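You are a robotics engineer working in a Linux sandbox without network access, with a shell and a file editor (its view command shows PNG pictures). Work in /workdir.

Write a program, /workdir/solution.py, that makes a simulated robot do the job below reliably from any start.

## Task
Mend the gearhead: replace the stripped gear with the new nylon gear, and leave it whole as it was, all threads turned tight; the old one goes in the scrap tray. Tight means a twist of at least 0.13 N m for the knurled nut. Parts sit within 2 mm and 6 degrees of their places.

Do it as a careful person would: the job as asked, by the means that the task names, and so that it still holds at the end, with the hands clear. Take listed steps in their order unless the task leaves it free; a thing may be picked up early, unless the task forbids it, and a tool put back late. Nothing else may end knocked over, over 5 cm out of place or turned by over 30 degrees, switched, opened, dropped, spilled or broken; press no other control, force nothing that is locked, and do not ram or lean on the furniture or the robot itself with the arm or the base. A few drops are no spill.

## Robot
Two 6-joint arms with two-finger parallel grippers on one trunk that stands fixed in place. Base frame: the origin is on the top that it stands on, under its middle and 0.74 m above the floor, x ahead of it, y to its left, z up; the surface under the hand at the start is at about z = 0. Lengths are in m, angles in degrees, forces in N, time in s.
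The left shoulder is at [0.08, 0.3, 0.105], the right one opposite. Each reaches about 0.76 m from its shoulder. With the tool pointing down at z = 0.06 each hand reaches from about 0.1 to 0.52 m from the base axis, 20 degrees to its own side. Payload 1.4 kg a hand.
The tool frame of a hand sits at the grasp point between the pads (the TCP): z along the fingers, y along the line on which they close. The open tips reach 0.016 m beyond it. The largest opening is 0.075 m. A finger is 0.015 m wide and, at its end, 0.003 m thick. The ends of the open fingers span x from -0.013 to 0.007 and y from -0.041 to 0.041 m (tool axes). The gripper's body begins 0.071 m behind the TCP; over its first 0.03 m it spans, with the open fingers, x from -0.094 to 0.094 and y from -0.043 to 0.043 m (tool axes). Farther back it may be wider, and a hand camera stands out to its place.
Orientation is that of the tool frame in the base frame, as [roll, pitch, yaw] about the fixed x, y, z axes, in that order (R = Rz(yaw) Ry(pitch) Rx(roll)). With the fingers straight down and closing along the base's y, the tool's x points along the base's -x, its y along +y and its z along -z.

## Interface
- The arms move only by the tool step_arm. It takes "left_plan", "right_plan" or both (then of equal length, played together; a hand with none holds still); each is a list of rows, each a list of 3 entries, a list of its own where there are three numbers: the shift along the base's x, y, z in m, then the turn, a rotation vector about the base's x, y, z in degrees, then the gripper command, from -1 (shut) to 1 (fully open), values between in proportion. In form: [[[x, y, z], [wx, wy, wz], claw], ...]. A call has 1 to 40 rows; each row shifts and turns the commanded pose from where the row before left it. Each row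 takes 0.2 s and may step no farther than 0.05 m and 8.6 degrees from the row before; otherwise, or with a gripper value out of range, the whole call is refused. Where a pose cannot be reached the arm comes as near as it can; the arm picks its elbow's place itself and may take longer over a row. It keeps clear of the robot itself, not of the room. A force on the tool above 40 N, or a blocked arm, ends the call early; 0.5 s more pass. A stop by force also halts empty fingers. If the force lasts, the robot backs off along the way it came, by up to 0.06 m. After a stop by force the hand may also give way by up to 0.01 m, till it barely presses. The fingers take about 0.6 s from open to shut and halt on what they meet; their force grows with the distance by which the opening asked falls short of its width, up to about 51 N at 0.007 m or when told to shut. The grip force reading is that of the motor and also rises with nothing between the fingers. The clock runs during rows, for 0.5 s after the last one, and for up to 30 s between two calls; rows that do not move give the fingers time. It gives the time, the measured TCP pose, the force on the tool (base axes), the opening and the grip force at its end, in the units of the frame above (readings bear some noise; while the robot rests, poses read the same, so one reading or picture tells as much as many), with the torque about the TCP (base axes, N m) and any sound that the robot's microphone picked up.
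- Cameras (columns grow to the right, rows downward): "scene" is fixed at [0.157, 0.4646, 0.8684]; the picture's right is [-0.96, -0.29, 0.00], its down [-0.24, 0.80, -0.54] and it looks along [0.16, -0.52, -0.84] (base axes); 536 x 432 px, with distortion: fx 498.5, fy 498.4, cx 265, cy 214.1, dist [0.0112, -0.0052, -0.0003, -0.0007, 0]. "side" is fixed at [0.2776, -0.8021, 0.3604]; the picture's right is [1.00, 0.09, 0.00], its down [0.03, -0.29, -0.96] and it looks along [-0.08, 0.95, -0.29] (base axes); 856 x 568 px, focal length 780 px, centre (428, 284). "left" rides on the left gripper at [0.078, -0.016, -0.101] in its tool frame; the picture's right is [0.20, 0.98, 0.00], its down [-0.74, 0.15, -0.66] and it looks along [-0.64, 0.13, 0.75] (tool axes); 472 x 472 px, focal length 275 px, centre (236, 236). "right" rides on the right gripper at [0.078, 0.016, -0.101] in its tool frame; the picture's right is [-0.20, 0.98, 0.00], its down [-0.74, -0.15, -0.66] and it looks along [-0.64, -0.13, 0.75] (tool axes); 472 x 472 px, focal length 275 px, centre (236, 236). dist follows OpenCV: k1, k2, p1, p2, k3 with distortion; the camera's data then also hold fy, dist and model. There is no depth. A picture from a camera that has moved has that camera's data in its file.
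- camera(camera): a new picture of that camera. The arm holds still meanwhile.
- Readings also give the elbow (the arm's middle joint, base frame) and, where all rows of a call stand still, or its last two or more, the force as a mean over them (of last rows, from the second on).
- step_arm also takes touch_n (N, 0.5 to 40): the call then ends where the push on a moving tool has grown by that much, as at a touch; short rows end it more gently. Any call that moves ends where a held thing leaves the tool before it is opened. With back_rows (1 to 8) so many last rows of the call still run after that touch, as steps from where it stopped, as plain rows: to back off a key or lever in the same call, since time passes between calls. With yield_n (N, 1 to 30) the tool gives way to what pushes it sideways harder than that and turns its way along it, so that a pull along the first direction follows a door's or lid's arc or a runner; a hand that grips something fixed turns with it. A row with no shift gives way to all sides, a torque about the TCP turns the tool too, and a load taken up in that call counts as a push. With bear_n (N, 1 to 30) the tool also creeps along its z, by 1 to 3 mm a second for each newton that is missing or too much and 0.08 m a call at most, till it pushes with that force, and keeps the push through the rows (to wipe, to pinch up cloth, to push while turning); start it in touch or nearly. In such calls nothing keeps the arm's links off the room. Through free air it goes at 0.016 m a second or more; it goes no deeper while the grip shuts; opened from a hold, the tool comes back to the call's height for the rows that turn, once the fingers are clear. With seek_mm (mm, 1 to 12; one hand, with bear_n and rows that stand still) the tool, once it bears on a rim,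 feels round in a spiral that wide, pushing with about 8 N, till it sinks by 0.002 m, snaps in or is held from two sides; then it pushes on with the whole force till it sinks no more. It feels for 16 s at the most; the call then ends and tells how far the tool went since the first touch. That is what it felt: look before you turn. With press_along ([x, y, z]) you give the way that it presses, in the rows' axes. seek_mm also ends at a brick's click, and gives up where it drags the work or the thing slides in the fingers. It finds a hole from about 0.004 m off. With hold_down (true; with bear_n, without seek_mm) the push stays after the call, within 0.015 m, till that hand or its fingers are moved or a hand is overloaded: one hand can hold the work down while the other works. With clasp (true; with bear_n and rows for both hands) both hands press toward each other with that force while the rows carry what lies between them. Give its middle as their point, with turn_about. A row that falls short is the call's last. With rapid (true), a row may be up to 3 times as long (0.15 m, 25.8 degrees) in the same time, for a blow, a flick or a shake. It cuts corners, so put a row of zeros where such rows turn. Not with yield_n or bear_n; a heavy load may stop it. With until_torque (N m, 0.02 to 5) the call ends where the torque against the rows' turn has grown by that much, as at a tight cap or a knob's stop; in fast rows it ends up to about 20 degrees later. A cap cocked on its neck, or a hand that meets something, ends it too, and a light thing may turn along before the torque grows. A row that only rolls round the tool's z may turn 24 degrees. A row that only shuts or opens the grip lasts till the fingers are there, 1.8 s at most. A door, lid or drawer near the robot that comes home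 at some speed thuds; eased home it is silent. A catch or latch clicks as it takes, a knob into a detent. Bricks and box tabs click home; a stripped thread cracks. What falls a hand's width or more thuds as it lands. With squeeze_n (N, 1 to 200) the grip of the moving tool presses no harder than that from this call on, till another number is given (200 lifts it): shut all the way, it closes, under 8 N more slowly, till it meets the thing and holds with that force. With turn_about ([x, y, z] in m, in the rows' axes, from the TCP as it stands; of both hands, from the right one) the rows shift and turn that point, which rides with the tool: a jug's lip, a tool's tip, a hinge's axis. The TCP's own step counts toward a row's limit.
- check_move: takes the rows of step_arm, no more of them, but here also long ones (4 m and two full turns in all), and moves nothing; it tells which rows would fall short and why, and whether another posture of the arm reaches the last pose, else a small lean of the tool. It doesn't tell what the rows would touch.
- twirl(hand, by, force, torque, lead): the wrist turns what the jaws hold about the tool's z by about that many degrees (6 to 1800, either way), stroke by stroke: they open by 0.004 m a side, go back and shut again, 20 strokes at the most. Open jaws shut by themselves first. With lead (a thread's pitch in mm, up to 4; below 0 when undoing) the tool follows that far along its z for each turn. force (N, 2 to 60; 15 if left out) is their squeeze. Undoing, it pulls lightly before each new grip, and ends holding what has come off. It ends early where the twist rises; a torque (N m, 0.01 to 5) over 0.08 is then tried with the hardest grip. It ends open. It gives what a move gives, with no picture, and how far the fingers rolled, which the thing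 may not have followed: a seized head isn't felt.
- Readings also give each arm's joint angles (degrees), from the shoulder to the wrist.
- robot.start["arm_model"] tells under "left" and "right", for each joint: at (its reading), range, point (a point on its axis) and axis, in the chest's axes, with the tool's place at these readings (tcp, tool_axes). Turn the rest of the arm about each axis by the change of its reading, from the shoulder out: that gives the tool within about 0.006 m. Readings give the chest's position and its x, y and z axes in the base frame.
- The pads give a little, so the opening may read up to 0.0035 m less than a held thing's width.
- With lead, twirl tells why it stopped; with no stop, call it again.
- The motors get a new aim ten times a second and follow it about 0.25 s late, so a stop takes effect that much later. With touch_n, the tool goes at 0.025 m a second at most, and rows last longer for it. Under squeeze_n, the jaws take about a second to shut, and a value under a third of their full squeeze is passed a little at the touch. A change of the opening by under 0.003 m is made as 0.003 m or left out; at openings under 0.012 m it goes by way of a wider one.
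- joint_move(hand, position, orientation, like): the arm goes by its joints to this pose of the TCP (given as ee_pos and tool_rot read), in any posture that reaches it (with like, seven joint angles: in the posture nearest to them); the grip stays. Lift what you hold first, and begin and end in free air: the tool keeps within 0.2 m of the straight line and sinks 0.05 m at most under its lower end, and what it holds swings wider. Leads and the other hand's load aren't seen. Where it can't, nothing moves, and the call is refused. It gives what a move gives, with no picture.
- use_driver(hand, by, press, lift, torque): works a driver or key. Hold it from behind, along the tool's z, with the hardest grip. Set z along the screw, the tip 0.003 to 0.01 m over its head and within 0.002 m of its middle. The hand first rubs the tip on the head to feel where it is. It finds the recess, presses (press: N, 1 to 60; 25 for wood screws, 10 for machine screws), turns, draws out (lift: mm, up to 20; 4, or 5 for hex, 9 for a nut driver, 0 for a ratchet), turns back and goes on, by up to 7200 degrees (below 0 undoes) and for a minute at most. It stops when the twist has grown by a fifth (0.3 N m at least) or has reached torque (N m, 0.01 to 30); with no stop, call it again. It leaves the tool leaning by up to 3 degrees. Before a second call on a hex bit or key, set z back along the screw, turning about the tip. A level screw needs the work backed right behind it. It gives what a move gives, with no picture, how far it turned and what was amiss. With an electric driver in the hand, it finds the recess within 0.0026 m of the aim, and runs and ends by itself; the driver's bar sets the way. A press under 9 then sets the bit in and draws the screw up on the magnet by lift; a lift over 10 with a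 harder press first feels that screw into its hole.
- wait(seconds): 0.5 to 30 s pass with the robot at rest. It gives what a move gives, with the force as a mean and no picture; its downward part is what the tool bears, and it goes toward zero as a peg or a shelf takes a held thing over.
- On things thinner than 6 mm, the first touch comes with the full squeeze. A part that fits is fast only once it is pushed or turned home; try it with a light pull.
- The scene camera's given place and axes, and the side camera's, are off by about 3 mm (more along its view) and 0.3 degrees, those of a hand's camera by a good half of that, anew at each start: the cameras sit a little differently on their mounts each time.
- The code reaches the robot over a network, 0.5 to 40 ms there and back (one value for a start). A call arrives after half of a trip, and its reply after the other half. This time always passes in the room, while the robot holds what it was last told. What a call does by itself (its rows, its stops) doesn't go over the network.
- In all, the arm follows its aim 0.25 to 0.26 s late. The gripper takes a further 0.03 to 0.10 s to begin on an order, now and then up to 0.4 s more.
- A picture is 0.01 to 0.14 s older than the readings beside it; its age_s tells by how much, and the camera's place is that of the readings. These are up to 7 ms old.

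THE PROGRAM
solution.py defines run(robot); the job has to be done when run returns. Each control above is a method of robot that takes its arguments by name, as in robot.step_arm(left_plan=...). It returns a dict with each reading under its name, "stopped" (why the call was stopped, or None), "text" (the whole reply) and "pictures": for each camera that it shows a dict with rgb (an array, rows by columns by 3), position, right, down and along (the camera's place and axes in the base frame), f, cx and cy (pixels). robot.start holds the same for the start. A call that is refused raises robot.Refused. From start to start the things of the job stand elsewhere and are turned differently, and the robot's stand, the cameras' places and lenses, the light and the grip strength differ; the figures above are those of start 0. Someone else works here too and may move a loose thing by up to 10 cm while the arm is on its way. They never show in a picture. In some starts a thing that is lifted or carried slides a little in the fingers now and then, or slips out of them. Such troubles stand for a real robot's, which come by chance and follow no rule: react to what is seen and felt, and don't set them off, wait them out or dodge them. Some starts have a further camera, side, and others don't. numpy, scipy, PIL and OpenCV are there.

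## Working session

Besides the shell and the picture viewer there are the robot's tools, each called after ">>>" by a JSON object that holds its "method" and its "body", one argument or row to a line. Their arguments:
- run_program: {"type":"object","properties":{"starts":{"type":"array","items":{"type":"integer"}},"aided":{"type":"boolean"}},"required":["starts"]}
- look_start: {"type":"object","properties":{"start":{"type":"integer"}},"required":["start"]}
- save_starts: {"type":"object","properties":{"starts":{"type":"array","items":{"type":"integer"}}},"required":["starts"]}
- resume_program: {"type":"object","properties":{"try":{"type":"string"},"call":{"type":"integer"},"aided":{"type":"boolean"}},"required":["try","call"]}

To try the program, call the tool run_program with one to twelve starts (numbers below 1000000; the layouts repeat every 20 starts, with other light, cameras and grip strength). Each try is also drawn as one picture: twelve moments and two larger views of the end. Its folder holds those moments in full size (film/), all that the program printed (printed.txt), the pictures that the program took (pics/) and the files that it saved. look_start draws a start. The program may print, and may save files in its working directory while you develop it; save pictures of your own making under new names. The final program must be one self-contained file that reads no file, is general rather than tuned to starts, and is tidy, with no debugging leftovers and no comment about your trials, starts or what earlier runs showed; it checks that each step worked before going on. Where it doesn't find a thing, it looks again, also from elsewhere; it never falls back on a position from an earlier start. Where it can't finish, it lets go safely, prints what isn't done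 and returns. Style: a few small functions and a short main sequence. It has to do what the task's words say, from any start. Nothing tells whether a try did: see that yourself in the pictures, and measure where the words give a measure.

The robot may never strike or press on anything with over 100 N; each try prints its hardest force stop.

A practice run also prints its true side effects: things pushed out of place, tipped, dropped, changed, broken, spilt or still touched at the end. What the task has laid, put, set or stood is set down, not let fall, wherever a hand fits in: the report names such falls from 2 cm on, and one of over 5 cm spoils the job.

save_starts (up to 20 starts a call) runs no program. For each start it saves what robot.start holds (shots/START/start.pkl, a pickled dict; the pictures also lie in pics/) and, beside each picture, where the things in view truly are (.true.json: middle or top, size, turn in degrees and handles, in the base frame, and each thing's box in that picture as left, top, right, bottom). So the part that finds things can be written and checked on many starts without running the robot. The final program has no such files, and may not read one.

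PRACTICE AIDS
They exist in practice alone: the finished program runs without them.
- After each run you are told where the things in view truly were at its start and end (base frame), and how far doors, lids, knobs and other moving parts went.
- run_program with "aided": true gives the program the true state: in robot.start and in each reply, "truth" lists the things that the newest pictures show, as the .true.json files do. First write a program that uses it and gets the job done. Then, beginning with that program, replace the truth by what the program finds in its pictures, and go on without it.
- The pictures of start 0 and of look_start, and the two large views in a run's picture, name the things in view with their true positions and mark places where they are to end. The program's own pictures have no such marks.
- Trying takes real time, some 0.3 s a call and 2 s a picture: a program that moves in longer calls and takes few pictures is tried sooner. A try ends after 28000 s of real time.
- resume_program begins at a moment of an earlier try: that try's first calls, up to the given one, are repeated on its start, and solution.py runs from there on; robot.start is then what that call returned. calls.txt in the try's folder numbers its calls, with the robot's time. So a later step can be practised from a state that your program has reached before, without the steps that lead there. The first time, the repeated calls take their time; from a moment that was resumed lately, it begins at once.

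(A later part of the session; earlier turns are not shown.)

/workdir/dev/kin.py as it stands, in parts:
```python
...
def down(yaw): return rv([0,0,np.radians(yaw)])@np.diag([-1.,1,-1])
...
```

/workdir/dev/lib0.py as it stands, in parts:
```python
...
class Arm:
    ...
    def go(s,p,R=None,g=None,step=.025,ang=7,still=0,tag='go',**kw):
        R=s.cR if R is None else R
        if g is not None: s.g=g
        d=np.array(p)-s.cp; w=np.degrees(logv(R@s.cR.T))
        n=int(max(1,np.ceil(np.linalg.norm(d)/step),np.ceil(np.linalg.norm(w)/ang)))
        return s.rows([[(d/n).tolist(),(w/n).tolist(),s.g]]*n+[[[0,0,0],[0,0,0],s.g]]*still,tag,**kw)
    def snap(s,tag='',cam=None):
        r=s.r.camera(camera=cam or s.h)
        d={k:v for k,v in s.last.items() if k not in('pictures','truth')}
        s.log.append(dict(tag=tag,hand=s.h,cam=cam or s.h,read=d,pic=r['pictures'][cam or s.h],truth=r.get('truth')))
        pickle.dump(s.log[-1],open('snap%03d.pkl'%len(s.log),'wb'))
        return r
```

View /workdir/pics/z.png

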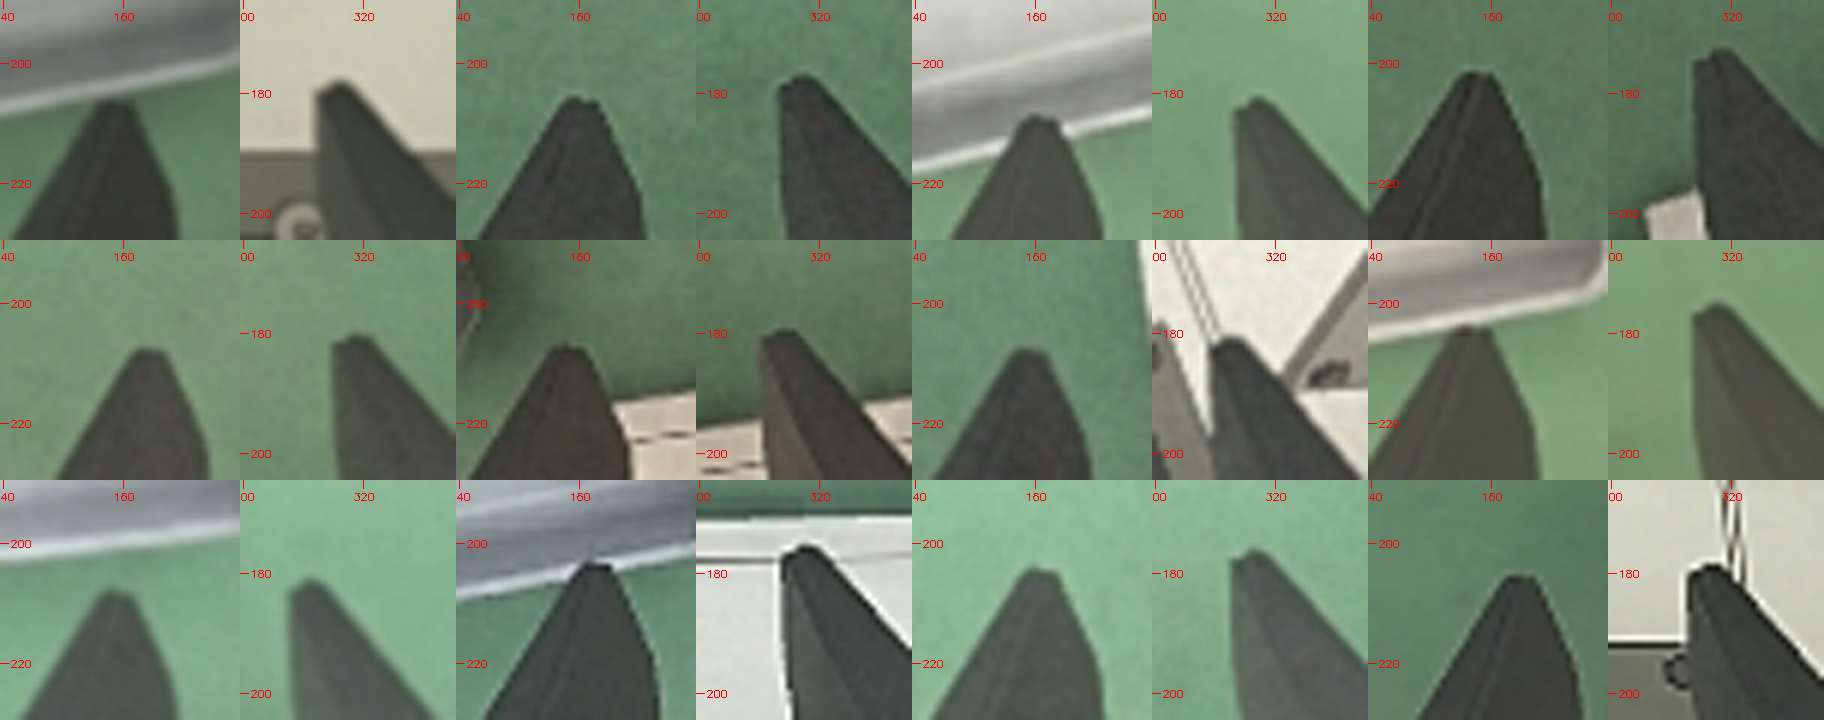

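View /workdir/pics/m.png

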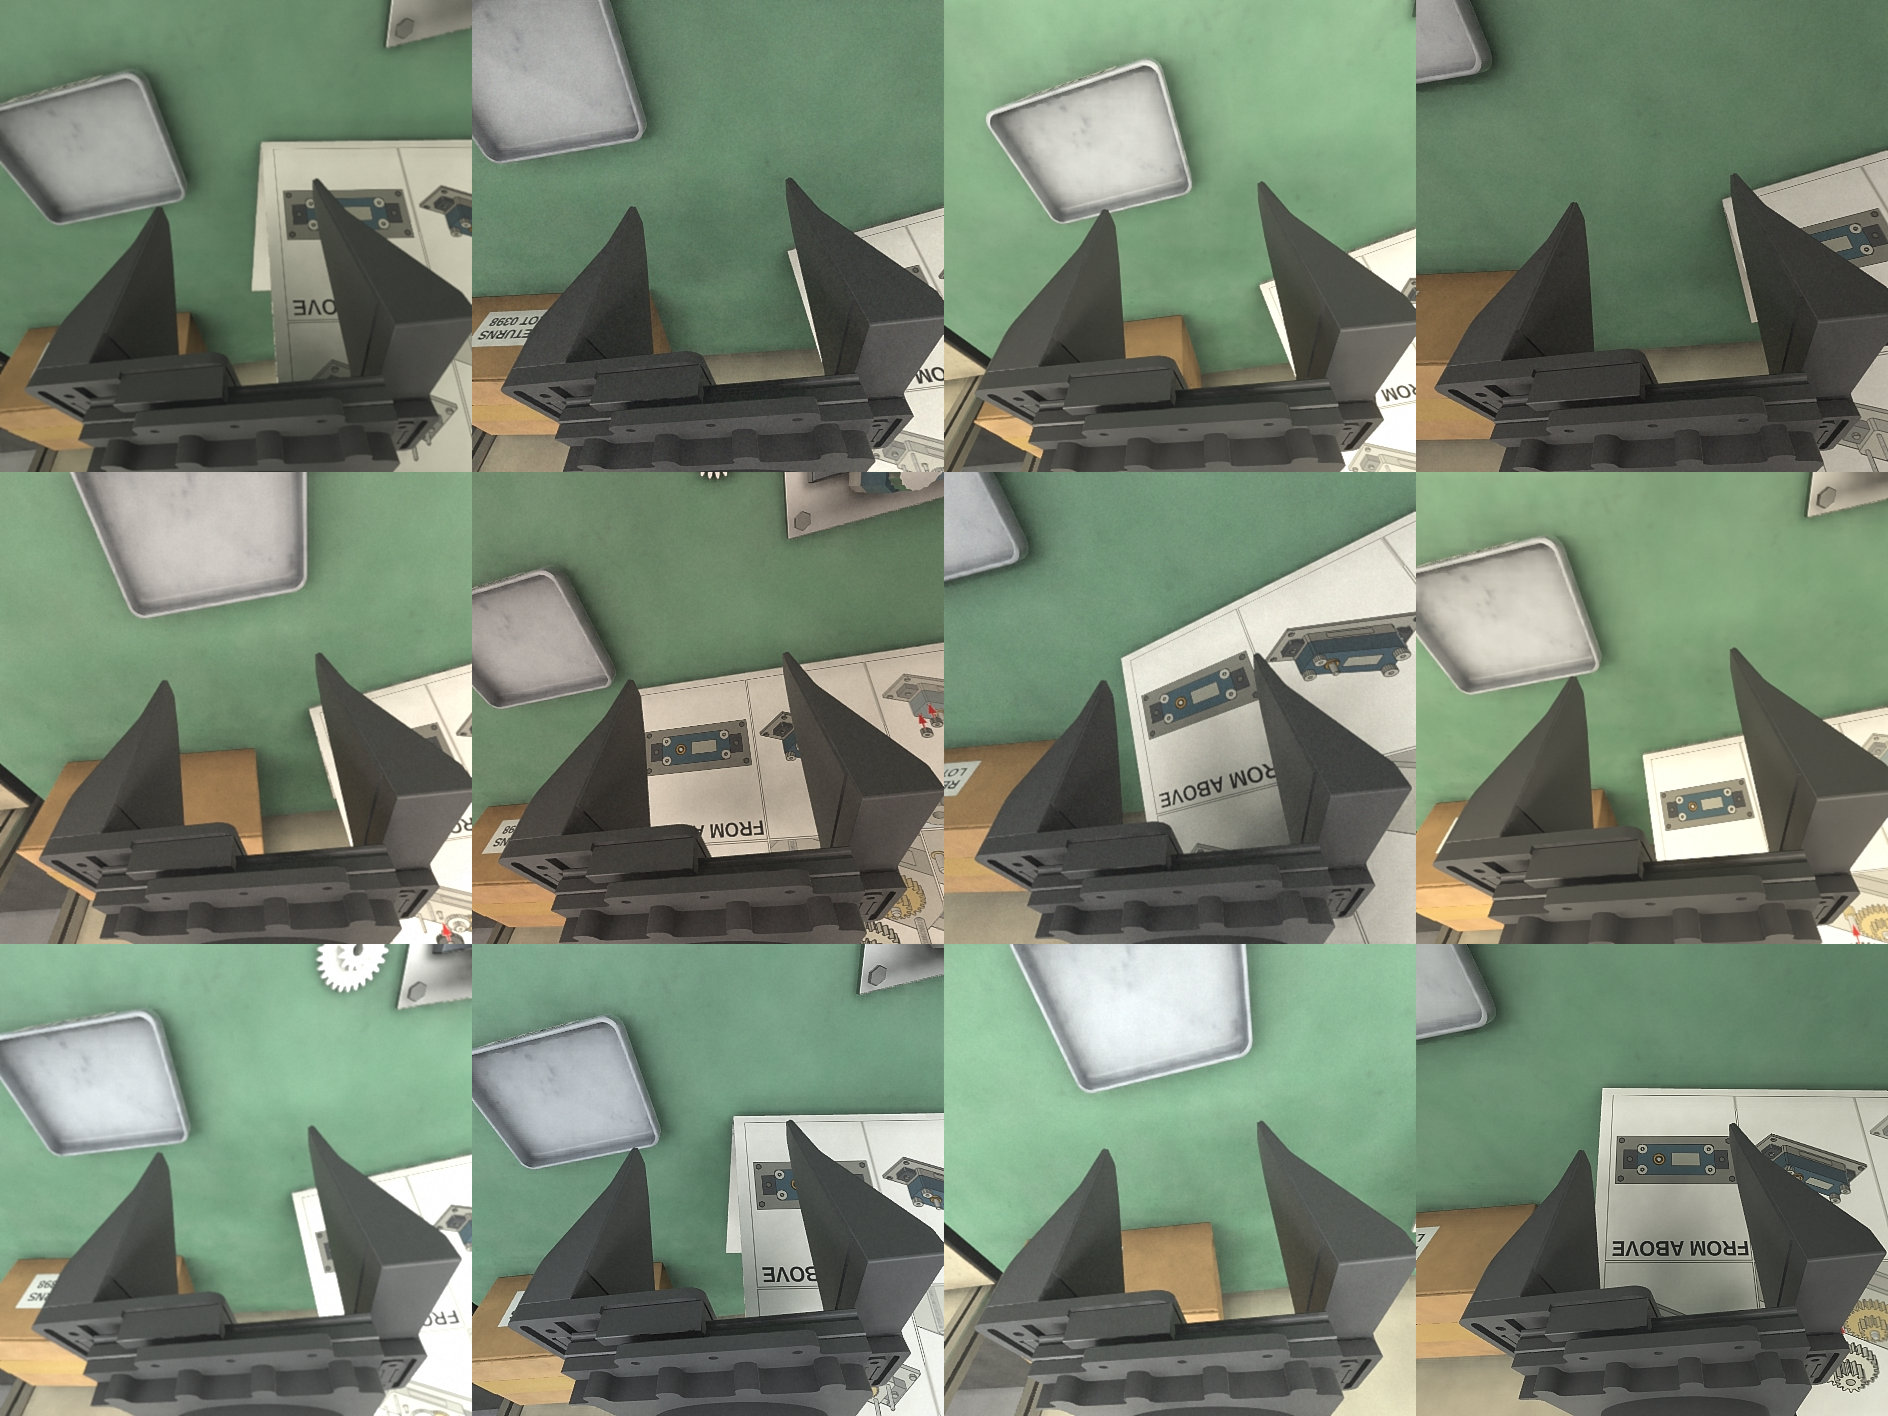

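```bash
cd /workdir; cat > solution.py <<'E'
import sys; sys.path.insert(0,'/workdir/dev')
from lib0 import *
def run(robot):
    log=[]; print(time.time())
    T={t['name']:t for t in robot.start['truth']}
    G=np.array(T['gearhead cover']['centre'])*[1,1,0]
    for h,sg in (('right',-1),('left',1)):
        a=Arm(robot,h,log); b=np.array([.06,sg*.3,0])
        def rad(p): return np.degrees(np.arctan2(p[1]-b[1],p[0]-b[0]))
        a.go([.27,sg*.27,.125],down(0),step=.045); a.snap('mat')
        first=True
        for off,dy in (([0,sg*.06,.125],0),([-.02,sg*.06,.10],-45),([.02,sg*.06,.10],45),([0,0,.11],None),([0,sg*-.05,.105],0)):
            p=G+off
            if np.linalg.norm((p-b)[:2])>.395: continue
            a.go(p,down(-sg*90 if dy is None else rad(p)+dy),step=.045,ang=8.4,g=1 if dy!=45 else -.2); a.snap('g')
        a.go([.25,sg*.3,.125],down(0),step=.045,ang=8.4,g=-1); a.snap('shut')
    print(time.time())
E
```

```text
(no output)
```

>>> {"method": "run_program", "body": {
  "starts": [1,3,4,6,13,16],
  "aided": true
}}

```text
start 1: the program ran to its end; ended at 22 s after 24 calls; force stops 0; side effects: none; picture: runs/004_start1/film.png
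truly, at the start (base frame, m): gearhead cover middle [0.27, -0.08, 0.041], turned -90.0 degrees; new nylon gear middle [0.372, 0.007, 0.008], turned -176.0 degrees; output gear middle [0.27, -0.11, 0.051], turned -90.0 degrees; knurled nut middle [0.25, -0.021, 0.06], turned -90.0 degrees; knurled nut middle [0.29, -0.021, 0.06], turned -90.0 degrees; knurled nut middle [0.25, -0.139, 0.06], turned -90.0 degrees; knurled nut middle [0.289, -0.139, 0.06], turned -90.0 degrees; scrap top [0.209, 0.162, 0.004], turned -56.0 degrees; parts tray middle [0.34, -0.41, 0.01], turned -90.0 degrees; scrap tray middle [0.209, 0.162, 0.018], turned -56.0 degrees; gearhead leaflet middle [0.578, -0.012, 0.133], turned -77.0 degrees; taped stock carton middle [0.645, -0.53, 0.055], turned -94.0 degrees
truly, at the end (base frame, m): gearhead cover middle [0.27, -0.08, 0.041], turned -90.0 degrees; new nylon gear middle [0.372, 0.007, 0.008], turned -176.0 degrees; output gear middle [0.27, -0.11, 0.051], turned -90.0 degrees; knurled nut middle [0.25, -0.021, 0.06], turned -90.0 degrees; knurled nut middle [0.29, -0.021, 0.06], turned -90.0 degrees; knurled nut middle [0.25, -0.139, 0.06], turned -90.0 degrees; knurled nut middle [0.289, -0.139, 0.06], turned -90.0 degrees; scrap top [0.209, 0.162, 0.004], turned -56.0 degrees; parts tray middle [0.34, -0.41, 0.01], turned -90.0 degrees; scrap tray middle [0.209, 0.162, 0.018], turned -56.0 degrees; gearhead leaflet middle [0.578, -0.012, 0.133], turned -77.0 degrees
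1798284130.326976
go t=1.2 rt=2.8 p=[ 267.9 -269.4  126.1] err=[-2.1  0.6  1.1] rot=[0.2 0.4 0.2] q=[  6.8  -3.7 108.   76.   89.7   6.6] F=[1.8, -0.7, 1.5] M=[0.0, 0.0, 0.05] o=0.0749 gf=0.0 None []
go t=2.7 rt=3.1 p=[ 270.4 -140.9  127. ] err=[ 0.4 -0.9  2. ] rot=[ 0.16 -0.38 -0.3 ] q=[37.1  7.3 96.2 76.  90.1  0.2] F=[2.3, 0.6, 0.9] M=[0.02, 0.05, -0.04] o=0.0749 gf=0.0 None []
go t=4.5 rt=4.9 p=[ 249.6 -139.7   99.3] err=[-0.4  0.3 -0.7] rot=[-0.17  0.32  0.4 ] q=[ 33.9   2.7 107.8  69.8  90.   38.4] F=[2.9, 0.6, 1.0] M=[-0.03, 0.05, 0.04] o=0.0749 gf=0.0 None []
go t=7.2 rt=7.9 p=[ 290.7 -140.4   99.4] err=[ 0.7 -0.4 -0.6] rot=[ 0.    0.   -0.32] q=[ 40.3   9.2 100.5  70.3  90.  -39.2] F=[-1.7, -0.7, -1.5] M=[0.01, -0.04, -0.04] o=0.0294 gf=0.1 None []
go t=8.1 rt=2.2 p=[269.5 -79.6 110.2] err=[-0.5  0.4  0.2] rot=[ 0.1 -0.2 -0. ] q=[ 51.7  14.2  92.   73.7  90.1 -38.3] F=[-2.5, -3.6, -2.4] M=[0.08, -0.01, 0.07] o=0.0749 gf=0.0 None []
go t=9.7 rt=4.5 p=[269.4 -29.9 105.2] err=[-0.6  0.1  0.2] rot=[ 0.08 -0.06  0.07] q=[52.2 25.4 78.  76.6 90.   0. ] F=[-2.1, -2.4, -0.3] M=[0.04, 0.0, 0.05] o=0.0749 gf=0.0 None []
go t=11.6 rt=5.0 p=[ 251.2 -299.9  127.1] err=[1.2 0.1 2.1] rot=[-0.  -0.2 -0.1] q=[  0.   -8.3 111.7  76.3  90.    0.1] F=[-0.4, 0.5, -1.1] M=[-0.02, -0.03, -0.08] o=0.0 gf=38.6 None []
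go t=12.8 rt=2.4 p=[270.9 268.7 125.8] err=[ 0.9 -1.3  0.8] rot=[-0.3  0.5 -0.1] q=[  6.8  -2.9 107.3  76.   89.7   6.7] F=[2.9, -0.1, 2.0] M=[0.0, 0.02, -0.03] o=0.0749 gf=0.0 None []
go t=14.7 rt=5.3 p=[277.9 -33.2 123.4] err=[  7.9 -13.2  -1.6] rot=[-2.87 -2.01  0.33] q=[56.8 37.3 54.8 84.4 90.2  0.4] F=[-3.1, 5.1, -1.9] M=[-0.22, -0.09, -0.05] o=0.0749 gf=0.1 None []
go t=16.4 rt=4.2 p=[250.3 -20.3  99.9] err=[ 0.3 -0.3 -0.1] rot=[0.49 0.29 0.2 ] q=[ 63.7  30.8  71.2  78.6  90.  -40.5] F=[1.5, -3.1, 0.8] M=[0.03, 0.01, 0.0] o=0.0749 gf=0.1 None []
go t=19.4 rt=8.4 p=[288.7 -20.1  97.5] err=[-1.3 -0.1 -2.5] rot=[ 0.46  0.33 -0.11] q=[50.3 36.3 62.9 81.3 90.  40.8] F=[1.1, -1.1, 0.2] M=[0.0, 0.02, -0.03] o=0.0302 gf=0.0 None []
go t=21.5 rt=5.5 p=[254.  305.4 122.6] err=[ 4.   5.4 -2.4] rot=[ 0.4 -0.1 -0.1] q=[ -1.   -7.5 112.1  75.3  90.4  -1.1] F=[-0.3, 0.1, -0.7] M=[0.0, -0.04, 0.03] o=0.0 gf=37.8 None []
1798284206.3427007

start 3: the program ran to its end; ended at 14 s after 18 calls; force stops 0; side effects: none; picture: runs/004_start3/film.png
truly, at the start (base frame, m): gearhead cover middle [0.22, -0.13, 0.041], turned -90.0 degrees; new nylon gear middle [0.3, -0.22, 0.008], turned -164.0 degrees; output gear middle [0.22, -0.16, 0.051], turned -90.0 degrees; knurled nut middle [0.2, -0.071, 0.06], turned -90.0 degrees; knurled nut middle [0.24, -0.071, 0.06], turned -90.0 degrees; knurled nut middle [0.2, -0.189, 0.06], turned -90.0 degrees; knurled nut middle [0.239, -0.189, 0.06], turned -90.0 degrees; scrap top [0.245, 0.064, 0.004], turned -121.0 degrees; parts tray middle [0.29, -0.46, 0.01], turned -90.0 degrees; scrap tray middle [0.245, 0.064, 0.018], turned -121.0 degrees; gearhead leaflet middle [0.512, -0.017, 0.133], turned -78.0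 degrees; taped stock carton middle [0.595, -0.58, 0.055], turned -94.0 degrees
truly, at the end (base frame, m): gearhead cover middle [0.22, -0.13, 0.041], turned -90.0 degrees; new nylon gear middle [0.3, -0.22, 0.008], turned -164.0 degrees; output gear middle [0.22, -0.16, 0.051], turned -90.0 degrees; knurled nut middle [0.2, -0.071, 0.06], turned -90.0 degrees; knurled nut middle [0.24, -0.071, 0.06], turned -90.0 degrees; knurled nut middle [0.2, -0.189, 0.06], turned -90.0 degrees; knurled nut middle [0.239, -0.189, 0.06], turned -90.0 degrees; scrap top [0.245, 0.064, 0.004], turned -121.0 degrees; parts tray middle [0.29, -0.46, 0.01], turned -90.0 degrees; scrap tray middle [0.245, 0.064, 0.018], turned -121.0 degrees; gearhead leaflet middle [0.512, -0.017, 0.133], turned -78.0 degrees; taped stock carton middle [0.595, -0.58, 0.055], turned -94.0 degrees
1798284065.6523962
go t=1.2 rt=4.1 p=[ 268.8 -268.4  123. ] err=[-1.2  1.6 -2. ] rot=[ 0.1  0.6 -0.1] q=[  7.   -3.2 108.3  75.6  89.8   7.1] F=[2.9, 0.1, 2.5] M=[0.0, 0.05, 0.02] o=0.0751 gf=0.0 None []
go t=2.7 rt=3.7 p=[ 221.4 -188.6  124.6] err=[ 1.4  1.4 -0.4] rot=[ 0.05  0.28 -0.71] q=[ 34.3  -6.8 111.1  75.9  89.8   0.5] F=[-1.0, -0.2, -0.6] M=[0.02, -0.01, -0.02] o=0.0751 gf=0.0 None []
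go t=4.3 rt=4.7 p=[ 199.9 -190.7  100.1] err=[-0.1 -0.7  0.1] rot=[-0.34  0.54  0.14] q=[ 29.6 -12.6 121.6  71.7  90.   36.3] F=[-1.6, 0.2, -1.5] M=[0.03, -0.06, 0.04] o=0.0751 gf=0.1 None []
go t=6.9 rt=7.6 p=[ 238.7 -190.7   99.5] err=[-1.3 -0.7 -0.5] rot=[-0.12  0.34 -0.23] q=[ 38.7  -5.7 115.9  70.1  89.9 -37.5] F=[1.2, 0.1, -0.4] M=[-0.01, 0.01, -0.06] o=0.0296 gf=0.1 None []
go t=7.8 rt=2.7 p=[ 220.1 -128.4  106. ] err=[ 0.1  1.6 -4. ] rot=[ 0.3 -0.2 -0.1] q=[ 53.4  -0.9 109.8  70.7  90.  -36.5] F=[-0.8, -1.0, -0.6] M=[0.0, 0.0, 0.05] o=0.0751 gf=0.1 None []
go t=9.4 rt=4.7 p=[220.3 -79.9 104.7] err=[ 0.3  0.1 -0.3] rot=[ 0.22 -0.04  0.33] q=[53.9  9.6 98.8 71.5 89.9 -0.4] F=[0.0, -1.0, -0.4] M=[0.04, -0.02, 0.02] o=0.0751 gf=0.1 None []
go t=11.3 rt=4.8 p=[ 251.9 -300.   121.2] err=[ 1.9  0.  -3.8] rot=[-0.5 -0.   0.1] q=[  0.3  -7.9 112.8  75.1  90.5   0.2] F=[-0.2, 0.3, 0.4] M=[-0.01, 0.06, -0.03] o=0.0 gf=40.4 None []
go t=12.5 rt=3.2 p=[269.1 271.6 126.9] err=[-0.9  1.6  1.9] rot=[-0.1  0.2 -0.2] q=[  6.4  -3.6 107.7  76.1  89.9   6.2] F=[2.0, 1.0, 2.1] M=[-0.02, 0.06, -0.06] o=0.0751 gf=0.0 None []
go t=13.8 rt=3.6 p=[249.8 297.7 124.8] err=[-0.2 -2.3 -0.2] rot=[0.1 0.3 0.1] q=[  0.6  -8.  112.2  76.2  90.1   0.7] F=[0.7, -0.4, 1.3] M=[-0.01, 0.03, -0.01] o=0.0 gf=40.4 None []
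1798284121.2439284

start 4: the program ran to its end; ended at 25 s after 26 calls; force stops 0; side effects: none; picture: runs/004_start4/film.png
truly, at the start (base frame, m): gearhead cover middle [0.27, 0.02, 0.041], turned -90.0 degrees; new nylon gear middle [0.093, 0.002, 0.008], turned 99.0 degrees; output gear middle [0.27, -0.01, 0.051], turned -90.0 degrees; knurled nut middle [0.25, 0.079, 0.06], turned -90.0 degrees; knurled nut middle [0.29, 0.079, 0.06], turned -90.0 degrees; knurled nut middle [0.25, -0.039, 0.06], turned -90.0 degrees; knurled nut middle [0.289, -0.039, 0.06], turned -90.0 degrees; scrap top [0.38, 0.342, 0.004], turned -61.0 degrees; scrap tray middle [0.38, 0.342, 0.018], turned -61.0 degrees; parts tray middle [0.34, -0.31, 0.01], turned -90.0 degrees; taped stock carton middle [0.645, -0.43, 0.055], turned -94.0 degrees; gearhead leaflet middle [0.573, -0.016, 0.133], turned -79.0 degrees
truly, at the end (base frame, m): gearhead cover middle [0.27, 0.02, 0.041], turned -90.0 degrees; new nylon gear middle [0.093, 0.002, 0.008], turned 99.0 degrees; output gear middle [0.27, -0.01, 0.051], turned -90.0 degrees; knurled nut middle [0.25, 0.079, 0.06], turned -90.0 degrees; knurled nut middle [0.29, 0.079, 0.06], turned -90.0 degrees; knurled nut middle [0.25, -0.039, 0.06], turned -90.0 degrees; knurled nut middle [0.289, -0.039, 0.06], turned -90.0 degrees; scrap top [0.38, 0.342, 0.004], turned -61.0 degrees; parts tray middle [0.34, -0.31, 0.01], turned -90.0 degrees; scrap tray middle [0.38, 0.342, 0.018], turned -61.0 degrees; taped stock carton middle [0.645, -0.43, 0.055], turned -94.0 degrees; gearhead leaflet middle [0.573, -0.016, 0.133], turned -79.0 degrees
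1798284132.5234876
go t=1.2 rt=2.9 p=[ 272.  -270.1  127.5] err=[ 2.  -0.1  2.5] rot=[0.2 0.  0.2] q=[  6.6  -3.2 107.1  76.   89.8   6.4] F=[2.6, -0.7, 0.9] M=[0.02, 0.01, 0.01] o=0.075 gf=0.0 None []
go t=3.1 rt=4.6 p=[270.2 -39.1 125.1] err=[0.2 0.9 0.1] rot=[ 0.28  0.03 -0.27] q=[51.  23.8 75.7 80.3 89.8  0.2] F=[-1.9, -2.3, -2.8] M=[0.03, -0.04, 0.0] o=0.075 gf=0.0 None []
go t=4.9 rt=5.5 p=[250.9 -38.6  99.1] err=[ 0.9  1.4 -0.9] rot=[-0.13  0.18  0.46] q=[48.9 18.8 88.5 72.9 89.9 39.6] F=[2.0, 3.1, 0.7] M=[-0.08, -0.02, 0.01] o=0.075 gf=0.0 None []
go t=7.7 rt=7.1 p=[291.1 -40.7  98.9] err=[ 1.1 -0.7 -1.1] rot=[-0.32  0.28 -0.4 ] q=[ 53.   24.4  80.8  75.2  90.  -40.1] F=[-2.1, -2.6, -1.4] M=[0.05, -0.06, -0.04] o=0.0296 gf=0.0 None []
go t=8.7 rt=3.0 p=[269.6  19.6 110.3] err=[-0.4 -0.4  0.3] rot=[-0.1 -0.   0.1] q=[ 60.1  34.4  63.   82.6  90.  -30.1] F=[-2.4, -3.9, -1.8] M=[0.04, -0.02, -0.01] o=0.075 gf=0.1 None []
go t=11.4 rt=7.3 p=[ 252.6 -301.3  124. ] err=[ 2.6 -1.3 -1. ] rot=[-0.4 -0.5 -0.1] q=[  0.   -8.2 112.4  75.3  90.4   0.1] F=[1.2, 0.4, 0.1] M=[-0.01, 0.0, -0.03] o=0.0 gf=39.5 None []
go t=12.5 rt=2.5 p=[268.4 269.7 124.5] err=[-1.6 -0.3 -0.5] rot=[-0.3 -0.1 -0.1] q=[  6.7  -4.  108.6  75.3  89.8   6.6] F=[2.2, 0.3, 1.9] M=[-0.02, 0.0, -0.03] o=0.075 gf=0.0 None []
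go t=14.3 rt=4.8 p=[268.9  81.1 125.7] err=[-1.1  1.1  0.7] rot=[-0.36 -0.2   0.33] q=[46.2 16.  86.1 77.5 89.9  0.2] F=[-1.1, 1.9, -1.9] M=[-0.01, 0.0, 0.02] o=0.075 gf=0.0 None []
go t=16.0 rt=5.3 p=[250.4  79.6  99.3] err=[ 0.4 -0.4 -0.7] rot=[0.01 0.2  0.38] q=[ 54.6  11.6  97.6  70.9  89.9 -39.2] F=[-0.6, 1.9, -1.6] M=[-0.04, -0.04, 0.02] o=0.075 gf=0.0 None []
go t=18.9 rt=7.4 p=[289.6  79.1  99.2] err=[-0.4 -0.9 -0.8] rot=[ 0.1   0.2  -0.57] q=[38.8 17.8 89.9 72.6 90.  39.5] F=[-1.7, 0.8, -1.3] M=[-0.06, -0.01, 0.0] o=0.0303 gf=0.0 None []
go t=21.8 rt=7.6 p=[269.2  20.1 110.1] err=[-0.8  0.1  0.1] rot=[-0.3 -0.1  0.3] q=[ 57.1  25.2  77.1  77.4  90.  -32.6] F=[-1.5, 3.9, -1.9] M=[-0.03, -0.02, -0.04] o=0.075 gf=0.0 None []
go t=23.2 rt=3.8 p=[270.4 -31.1 106.1] err=[ 0.4 -1.1  1.1] rot=[-0.25 -0.16 -0.07] q=[57.6 38.7 57.  84.  90.  -0.1] F=[2.5, -1.8, 0.6] M=[-0.01, 0.03, 0.01] o=0.075 gf=0.1 None []
go t=25.4 rt=6.4 p=[252.3 298.4 123. ] err=[ 2.3 -1.6 -2. ] rot=[ 0.1 -0.2  0. ] q=[  0.5  -8.  112.4  75.4  90.1   0.5] F=[-2.3, 0.2, -1.7] M=[0.05, -0.09, -0.04] o=0.0 gf=39.2 None []
1798284223.0972798

start 6: the program ran to its end; ended at 14 s after 18 calls; force stops 0; side effects: none; picture: runs/004_start6/film.png
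truly, at the start (base frame, m): gearhead cover middle [0.22, -0.13, 0.041], turned -90.0 degrees; new nylon gear middle [0.218, -0.327, 0.008], turned -65.0 degrees; output gear middle [0.22, -0.16, 0.051], turned -90.0 degrees; knurled nut middle [0.2, -0.071, 0.06], turned -90.0 degrees; knurled nut middle [0.24, -0.071, 0.06], turned -90.0 degrees; knurled nut middle [0.2, -0.189, 0.06], turned -90.0 degrees; knurled nut middle [0.239, -0.189, 0.06], turned -90.0 degrees; scrap top [0.227, 0.215, 0.004], turned -109.0 degrees; gearhead leaflet middle [0.467, -0.133, 0.133], turned -74.0 degrees; scrap tray middle [0.227, 0.215, 0.018], turned -109.0 degrees; parts tray middle [0.29, -0.46, 0.01], turned -90.0 degrees; taped stock carton middle [0.595, -0.58, 0.055], turned -94.0 degrees
truly, at the end (base frame, m): gearhead cover middle [0.22, -0.13, 0.041], turned -90.0 degrees; new nylon gear middle [0.218, -0.327, 0.008], turned -65.0 degrees; output gear middle [0.22, -0.16, 0.051], turned -90.0 degrees; knurled nut middle [0.2, -0.071, 0.06], turned -90.0 degrees; knurled nut middle [0.24, -0.071, 0.06], turned -90.0 degrees; knurled nut middle [0.2, -0.189, 0.06], turned -90.0 degrees; knurled nut middle [0.239, -0.189, 0.06], turned -90.0 degrees; scrap top [0.227, 0.215, 0.004], turned -109.0 degrees; scrap tray middle [0.227, 0.215, 0.018], turned -109.0 degrees; parts tray middle [0.29, -0.46, 0.01], turned -90.0 degrees; gearhead leaflet middle [0.467, -0.133, 0.133], turned -74.0 degrees; taped stock carton middle [0.595, -0.58, 0.055], turned -94.0 degrees
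1798284065.8063052
go t=1.2 rt=4.9 p=[ 269.6 -269.5  124.4] err=[-0.4  0.5 -0.6] rot=[0.2 0.3 0.1] q=[  6.7  -3.3 108.1  75.6  89.8   6.6] F=[2.1, -0.4, 1.2] M=[0.03, 0.02, 0.08] o=0.075 gf=0.0 None []
go t=2.8 rt=3.7 p=[ 220.7 -190.3  123.9] err=[ 0.7 -0.3 -1.1] rot=[ 0.   -0.36 -0.21] q=[ 34.4  -7.6 111.9  75.5  90.2   0.1] F=[-0.1, -0.4, 0.5] M=[-0.02, 0.02, 0.02] o=0.075 gf=0.0 None []
go t=4.3 rt=4.8 p=[ 199.6 -189.7   99.2] err=[-0.4  0.3 -0.8] rot=[-0.1   0.01  0.44] q=[ 29.9 -13.  121.9  71.1  90.1  36.2] F=[1.1, -0.5, 1.8] M=[-0.02, 0.0, 0.07] o=0.075 gf=0.0 None []
go t=6.9 rt=7.1 p=[ 239.1 -190.6   99.3] err=[-0.9 -0.6 -0.7] rot=[-0.07  0.12 -0.43] q=[ 38.7  -5.9 116.   69.9  89.9 -37.3] F=[1.4, 1.3, 0.4] M=[0.02, -0.02, -0.04] o=0.0296 gf=0.1 None []
go t=7.9 rt=3.4 p=[ 219.5 -129.7  109. ] err=[-0.5  0.3 -1. ] rot=[ 0.  -0.1  0.2] q=[ 53.4  -1.  109.2  71.7  90.  -36.8] F=[-1.3, -1.2, -1.6] M=[-0.01, -0.04, 0.01] o=0.0748 gf=0.0 None []
go t=9.5 rt=4.7 p=[219.8 -79.6 104.8] err=[-0.2  0.4 -0.2] rot=[ 0.16 -0.12  0.23] q=[54.   9.6 98.7 71.5 90.  -0.1] F=[-0.8, -2.4, -1.9] M=[0.01, 0.0, 0.0] o=0.0748 gf=0.0 None []
go t=11.6 rt=5.6 p=[ 250.2 -300.   123.6] err=[ 0.2  0.  -1.4] rot=[-0.3  0.1  0.1] q=[  0.3  -8.2 112.6  75.7  90.3   0.2] F=[-1.7, -0.4, -1.9] M=[0.03, -0.08, 0.03] o=0.0 gf=42.1 None []
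go t=12.7 rt=3.3 p=[270.9 270.7 123.4] err=[ 0.9  0.7 -1.6] rot=[-0.4 -0.1 -0.2] q=[  6.4  -3.5 108.3  75.1  89.7   6.2] F=[2.6, 1.7, 1.1] M=[-0.01, -0.03, -0.08] o=0.075 gf=0.0 None []
go t=14.0 rt=3.2 p=[250.2 299.6 124.5] err=[ 0.2 -0.4 -0.5] rot=[-0.2 -0.3 -0.1] q=[  0.   -8.5 112.5  75.7  89.8  -0.1] F=[0.3, -0.4, -0.5] M=[-0.02, 0.0, 0.02] o=0.0 gf=41.4 None []
1798284124.6953926

start 13: the program ran to its end; ended at 14 s after 18 calls; force stops 0; side effects: none; picture: runs/004_start13/film.png
truly, at the start (base frame, m): gearhead cover middle [0.27, -0.13, 0.041], turned -90.0 degrees; new nylon gear middle [0.255, -0.001, 0.008], turned 113.0 degrees; output gear middle [0.27, -0.16, 0.051], turned -90.0 degrees; knurled nut middle [0.25, -0.071, 0.06], turned -90.0 degrees; knurled nut middle [0.29, -0.071, 0.06], turned -90.0 degrees; knurled nut middle [0.25, -0.189, 0.06], turned -90.0 degrees; knurled nut middle [0.289, -0.189, 0.06], turned -90.0 degrees; scrap top [0.252, 0.145, 0.004], turned -71.0 degrees; parts tray middle [0.34, -0.46, 0.01], turned -90.0 degrees; scrap tray middle [0.252, 0.145, 0.018], turned -71.0 degrees; gearhead leaflet middle [0.529, -0.003, 0.133], turned -77.0 degrees; taped stock carton middle [0.645, -0.58, 0.055], turned -94.0 degrees
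truly, at the end (base frame, m): gearhead cover middle [0.27, -0.13, 0.041], turned -90.0 degrees; new nylon gear middle [0.255, -0.001, 0.008], turned 113.0 degrees; output gear middle [0.27, -0.16, 0.051], turned -90.0 degrees; knurled nut middle [0.25, -0.071, 0.06], turned -90.0 degrees; knurled nut middle [0.29, -0.071, 0.06], turned -90.0 degrees; knurled nut middle [0.25, -0.189, 0.06], turned -90.0 degrees; knurled nut middle [0.289, -0.189, 0.06], turned -90.0 degrees; scrap top [0.252, 0.145, 0.004], turned -71.0 degrees; scrap tray middle [0.252, 0.145, 0.018], turned -71.0 degrees; parts tray middle [0.34, -0.46, 0.01], turned -90.0 degrees; gearhead leaflet middle [0.529, -0.003, 0.133], turned -77.0 degrees
1798284069.247908
go t=1.2 rt=3.3 p=[ 267.9 -268.9  125.8] err=[-2.1  1.1  0.8] rot=[0.1 0.6 0.2] q=[  7.   -3.5 107.9  76.2  89.8   6.8] F=[2.5, -0.4, 1.8] M=[0.02, 0.02, 0.04] o=0.075 gf=0.0 None []
go t=2.6 rt=3.7 p=[ 266.9 -190.7  125.1] err=[-3.1 -0.7  0.1] rot=[ 0.22  0.23 -0.55] q=[ 27.6   1.3 103.3  75.5  89.7   0.4] F=[-2.8, -2.2, -1.1] M=[0.01, -0.06, -0.03] o=0.075 gf=0.1 None []
go t=4.3 rt=5.2 p=[ 249.5 -189.8   99.3] err=[-0.5  0.2 -0.7] rot=[-0.26  0.17  0.43] q=[ 23.2  -3.7 114.1  69.9  90.2  37.8] F=[2.5, 1.5, 1.2] M=[-0.02, 0.06, 0.0] o=0.075 gf=0.1 None []
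go t=7.1 rt=6.5 p=[ 289.9 -191.    99.9] err=[-0.1 -1.  -0.1] rot=[ 0.06 -0.13 -0.26] q=[ 31.6   3.5 106.7  69.7  90.1 -38.7] F=[0.1, -0.8, -0.6] M=[-0.02, -0.03, -0.03] o=0.0306 gf=0.0 None []
go t=8.2 rt=3.9 p=[ 268.4 -130.5  108.6] err=[-1.6 -0.5 -1.4] rot=[ 0.1 -0.1 -0.3] q=[ 45.7   5.8 102.2  71.9  90.  -44. ] F=[-0.3, -1.1, -0.6] M=[0.03, -0.01, -0.06] o=0.0747 gf=0.1 None []
go t=9.9 rt=4.2 p=[269.  -79.8 104.9] err=[-1.   0.2 -0.1] rot=[ 0.21 -0.07  0.27] q=[46.4 16.4 90.2 73.2 89.9 -0.1] F=[-2.3, -3.3, -1.8] M=[0.02, 0.02, 0.02] o=0.0747 gf=0.1 None []
go t=11.6 rt=4.6 p=[ 250.8 -303.1  124. ] err=[ 0.8 -3.1 -1. ] rot=[-0.3 -0.2  0.2] q=[ -0.5  -8.3 112.5  75.7  90.3  -0.7] F=[2.6, 1.0, 0.3] M=[-0.02, -0.01, -0.03] o=0.0 gf=45.1 None []
go t=12.8 rt=2.8 p=[273.5 269.1 125.7] err=[ 3.5 -0.9  0.7] rot=[-0.2  0.2 -0.1] q=[  6.6  -2.6 107.   75.8  89.8   6.5] F=[2.4, 0.0, 1.4] M=[-0.02, -0.04, -0.06] o=0.075 gf=0.1 None []
go t=14.0 rt=3.6 p=[252.3 298.  125.2] err=[ 2.3 -2.   0.2] rot=[ 0.1 -0.1  0. ] q=[  0.6  -7.9 111.8  76.   90.1   0.6] F=[0.1, 0.5, 0.1] M=[0.03, 0.0, -0.02] o=0.0 gf=44.9 None []
1798284124.4884706

start 16: the program ran to its end; ended at 22 s after 24 calls; force stops 0; side effects: none; picture: runs/004_start16/film.png
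truly, at the start (base frame, m): gearhead cover middle [0.27, -0.08, 0.041], turned -90.0 degrees; new nylon gear middle [0.37, -0.193, 0.008], turned 20.0 degrees; output gear middle [0.27, -0.11, 0.051], turned -90.0 degrees; knurled nut middle [0.25, -0.021, 0.06], turned -90.0 degrees; knurled nut middle [0.29, -0.021, 0.06], turned -90.0 degrees; knurled nut middle [0.25, -0.139, 0.06], turned -90.0 degrees; knurled nut middle [0.289, -0.139, 0.06], turned -90.0 degrees; scrap top [0.216, 0.151, 0.004], turned -65.0 degrees; parts tray middle [0.34, -0.41, 0.01], turned -90.0 degrees; gearhead leaflet middle [0.556, -0.156, 0.133], turned -87.0 degrees; scrap tray middle [0.216, 0.151, 0.018], turned -65.0 degrees; taped stock carton middle [0.645, -0.53, 0.055], turned -94.0 degrees
truly, at the end (base frame, m): gearhead cover middle [0.27, -0.08, 0.041], turned -90.0 degrees; new nylon gear middle [0.37, -0.193, 0.008], turned 20.0 degrees; output gear middle [0.27, -0.11, 0.051], turned -90.0 degrees; knurled nut middle [0.25, -0.021, 0.06], turned -90.0 degrees; knurled nut middle [0.29, -0.021, 0.06], turned -90.0 degrees; knurled nut middle [0.25, -0.139, 0.06], turned -90.0 degrees; knurled nut middle [0.289, -0.139, 0.06], turned -90.0 degrees; scrap top [0.216, 0.151, 0.004], turned -65.0 degrees; parts tray middle [0.34, -0.41, 0.01], turned -90.0 degrees; scrap tray middle [0.216, 0.151, 0.018], turned -65.0 degrees; gearhead leaflet middle [0.556, -0.156, 0.133], turned -87.0 degrees
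1798284064.7657664
go t=1.2 rt=4.2 p=[ 269.5 -267.   124.1] err=[-0.5  3.  -0.9] rot=[0.2 0.  0.3] q=[  7.3  -3.6 108.3  75.3  89.8   7. ] F=[3.5, -0.2, 1.3] M=[0.01, 0.06, 0.03] o=0.075 gf=0.0 None []
go t=2.7 rt=3.8 p=[ 268.  -141.1  124.6] err=[-2.  -1.1 -0.4] rot=[ 0.2 -0.1 -0.2] q=[37.2  7.1 97.1 75.6 89.9  0.2] F=[-2.4, -1.7, -2.2] M=[0.02, -0.04, -0.03] o=0.075 gf=0.0 None []
go t=4.5 rt=4.9 p=[ 249.5 -140.1   99.5] err=[-0.5 -0.1 -0.5] rot=[0.03 0.3  0.2 ] q=[ 33.7   2.4 108.   69.9  89.8  38.4] F=[0.7, 1.0, 0.7] M=[-0.02, 0.04, 0.02] o=0.075 gf=0.1 None []
go t=7.2 rt=7.7 p=[ 291.1 -140.9  100.1] err=[ 1.1 -0.9  0.1] rot=[ 0.21  0.06 -0.32] q=[ 40.2   9.1 100.4  70.4  89.8 -39.3] F=[1.2, 0.5, 0.6] M=[0.0, 0.02, -0.02] o=0.0301 gf=0.1 None []
go t=8.3 rt=3.2 p=[269.5 -81.8 109.2] err=[-0.5 -1.8 -0.8] rot=[ 0.3 -0.1 -0. ] q=[ 51.3  13.7  92.8  73.3  89.9 -38.7] F=[-3.4, -3.3, -1.3] M=[0.05, -0.08, -0.03] o=0.0744 gf=0.0 None []
go t=9.9 rt=4.9 p=[271.4 -31.4 105. ] err=[ 1.4 -1.4 -0. ] rot=[ 0.28  0.04 -0.02] q=[51.8 25.3 78.  76.4 89.8 -0.4] F=[-2.3, -2.1, -1.0] M=[-0.01, -0.06, 0.04] o=0.0744 gf=0.1 None []
go t=11.9 rt=4.7 p=[ 254.  -300.2  123.3] err=[ 4.  -0.2 -1.7] rot=[-0.1 -0.4 -0.2] q=[  0.   -7.8 112.2  75.2  90.1   0.2] F=[2.0, 0.4, 0.9] M=[-0.01, 0.01, -0.03] o=0.0 gf=36.5 None []
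go t=13.1 rt=3.1 p=[270.5 269.9 125.6] err=[ 0.5 -0.1  0.6] rot=[-0.3  0.1  0.2] q=[  6.5  -3.4 107.8  75.7  89.7   6.7] F=[3.3, -0.1, 1.1] M=[-0.01, -0.02, -0.01] o=0.075 gf=0.1 None []
go t=15.0 rt=5.8 p=[267.6 -19.  126.2] err=[-2.4  1.   1.2] rot=[-0.11 -0.19  0.13] q=[56.9 36.2 56.4 87.2 90.1  0.3] F=[-2.8, 5.1, -3.0] M=[-0.03, -0.03, 0.01] o=0.075 gf=0.0 None []
go t=16.8 rt=3.9 p=[250.6 -19.   98.3] err=[ 0.6  1.  -1.7] rot=[0.24 0.15 0.4 ] q=[ 63.5  30.4  72.2  77.8  90.  -40.3] F=[3.1, -3.9, 0.9] M=[0.04, 0.07, 0.05] o=0.075 gf=0.1 None []
go t=19.8 rt=6.8 p=[289.7 -20.9  97.6] err=[-0.3 -0.9 -2.4] rot=[ 0.15  0.28 -0.21] q=[50.2 36.4 62.7 81.2 89.9 40.7] F=[3.3, -4.6, 1.6] M=[0.07, -0.03, -0.03] o=0.0301 gf=0.0 None []
go t=22.0 rt=7.4 p=[252.8 302.2 122.5] err=[ 2.8  2.2 -2.5] rot=[ 0.6 -0.4  0. ] q=[ -0.1  -8.  112.6  75.1  90.6  -0.1] F=[-0.5, -0.8, 0.5] M=[-0.01, 0.04, 0.02] o=0.0 gf=39.8 None []
1798284148.9993513
```

```bash
cd /workdir; for d in runs/00[4-9]*; do echo $d $(head -1 $d/printed.txt) $(tail -1 $d/printed.txt) $(tail -1 $d/calls.txt); done
```

```text
runs/004_start1 1798284130.326976 1798284206.3427007 24 21.5 s camera
runs/004_start13 1798284069.247908 1798284124.4884706 18 14.0 s camera
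runs/004_start16 1798284064.7657664 1798284148.9993513 24 22.0 s camera
runs/004_start3 1798284065.6523962 1798284121.2439284 18 13.8 s camera
runs/004_start4 1798284132.5234876 1798284223.0972798 26 25.4 s camera
runs/004_start6 1798284065.8063052 1798284124.6953926 18 14.1 s camera
```

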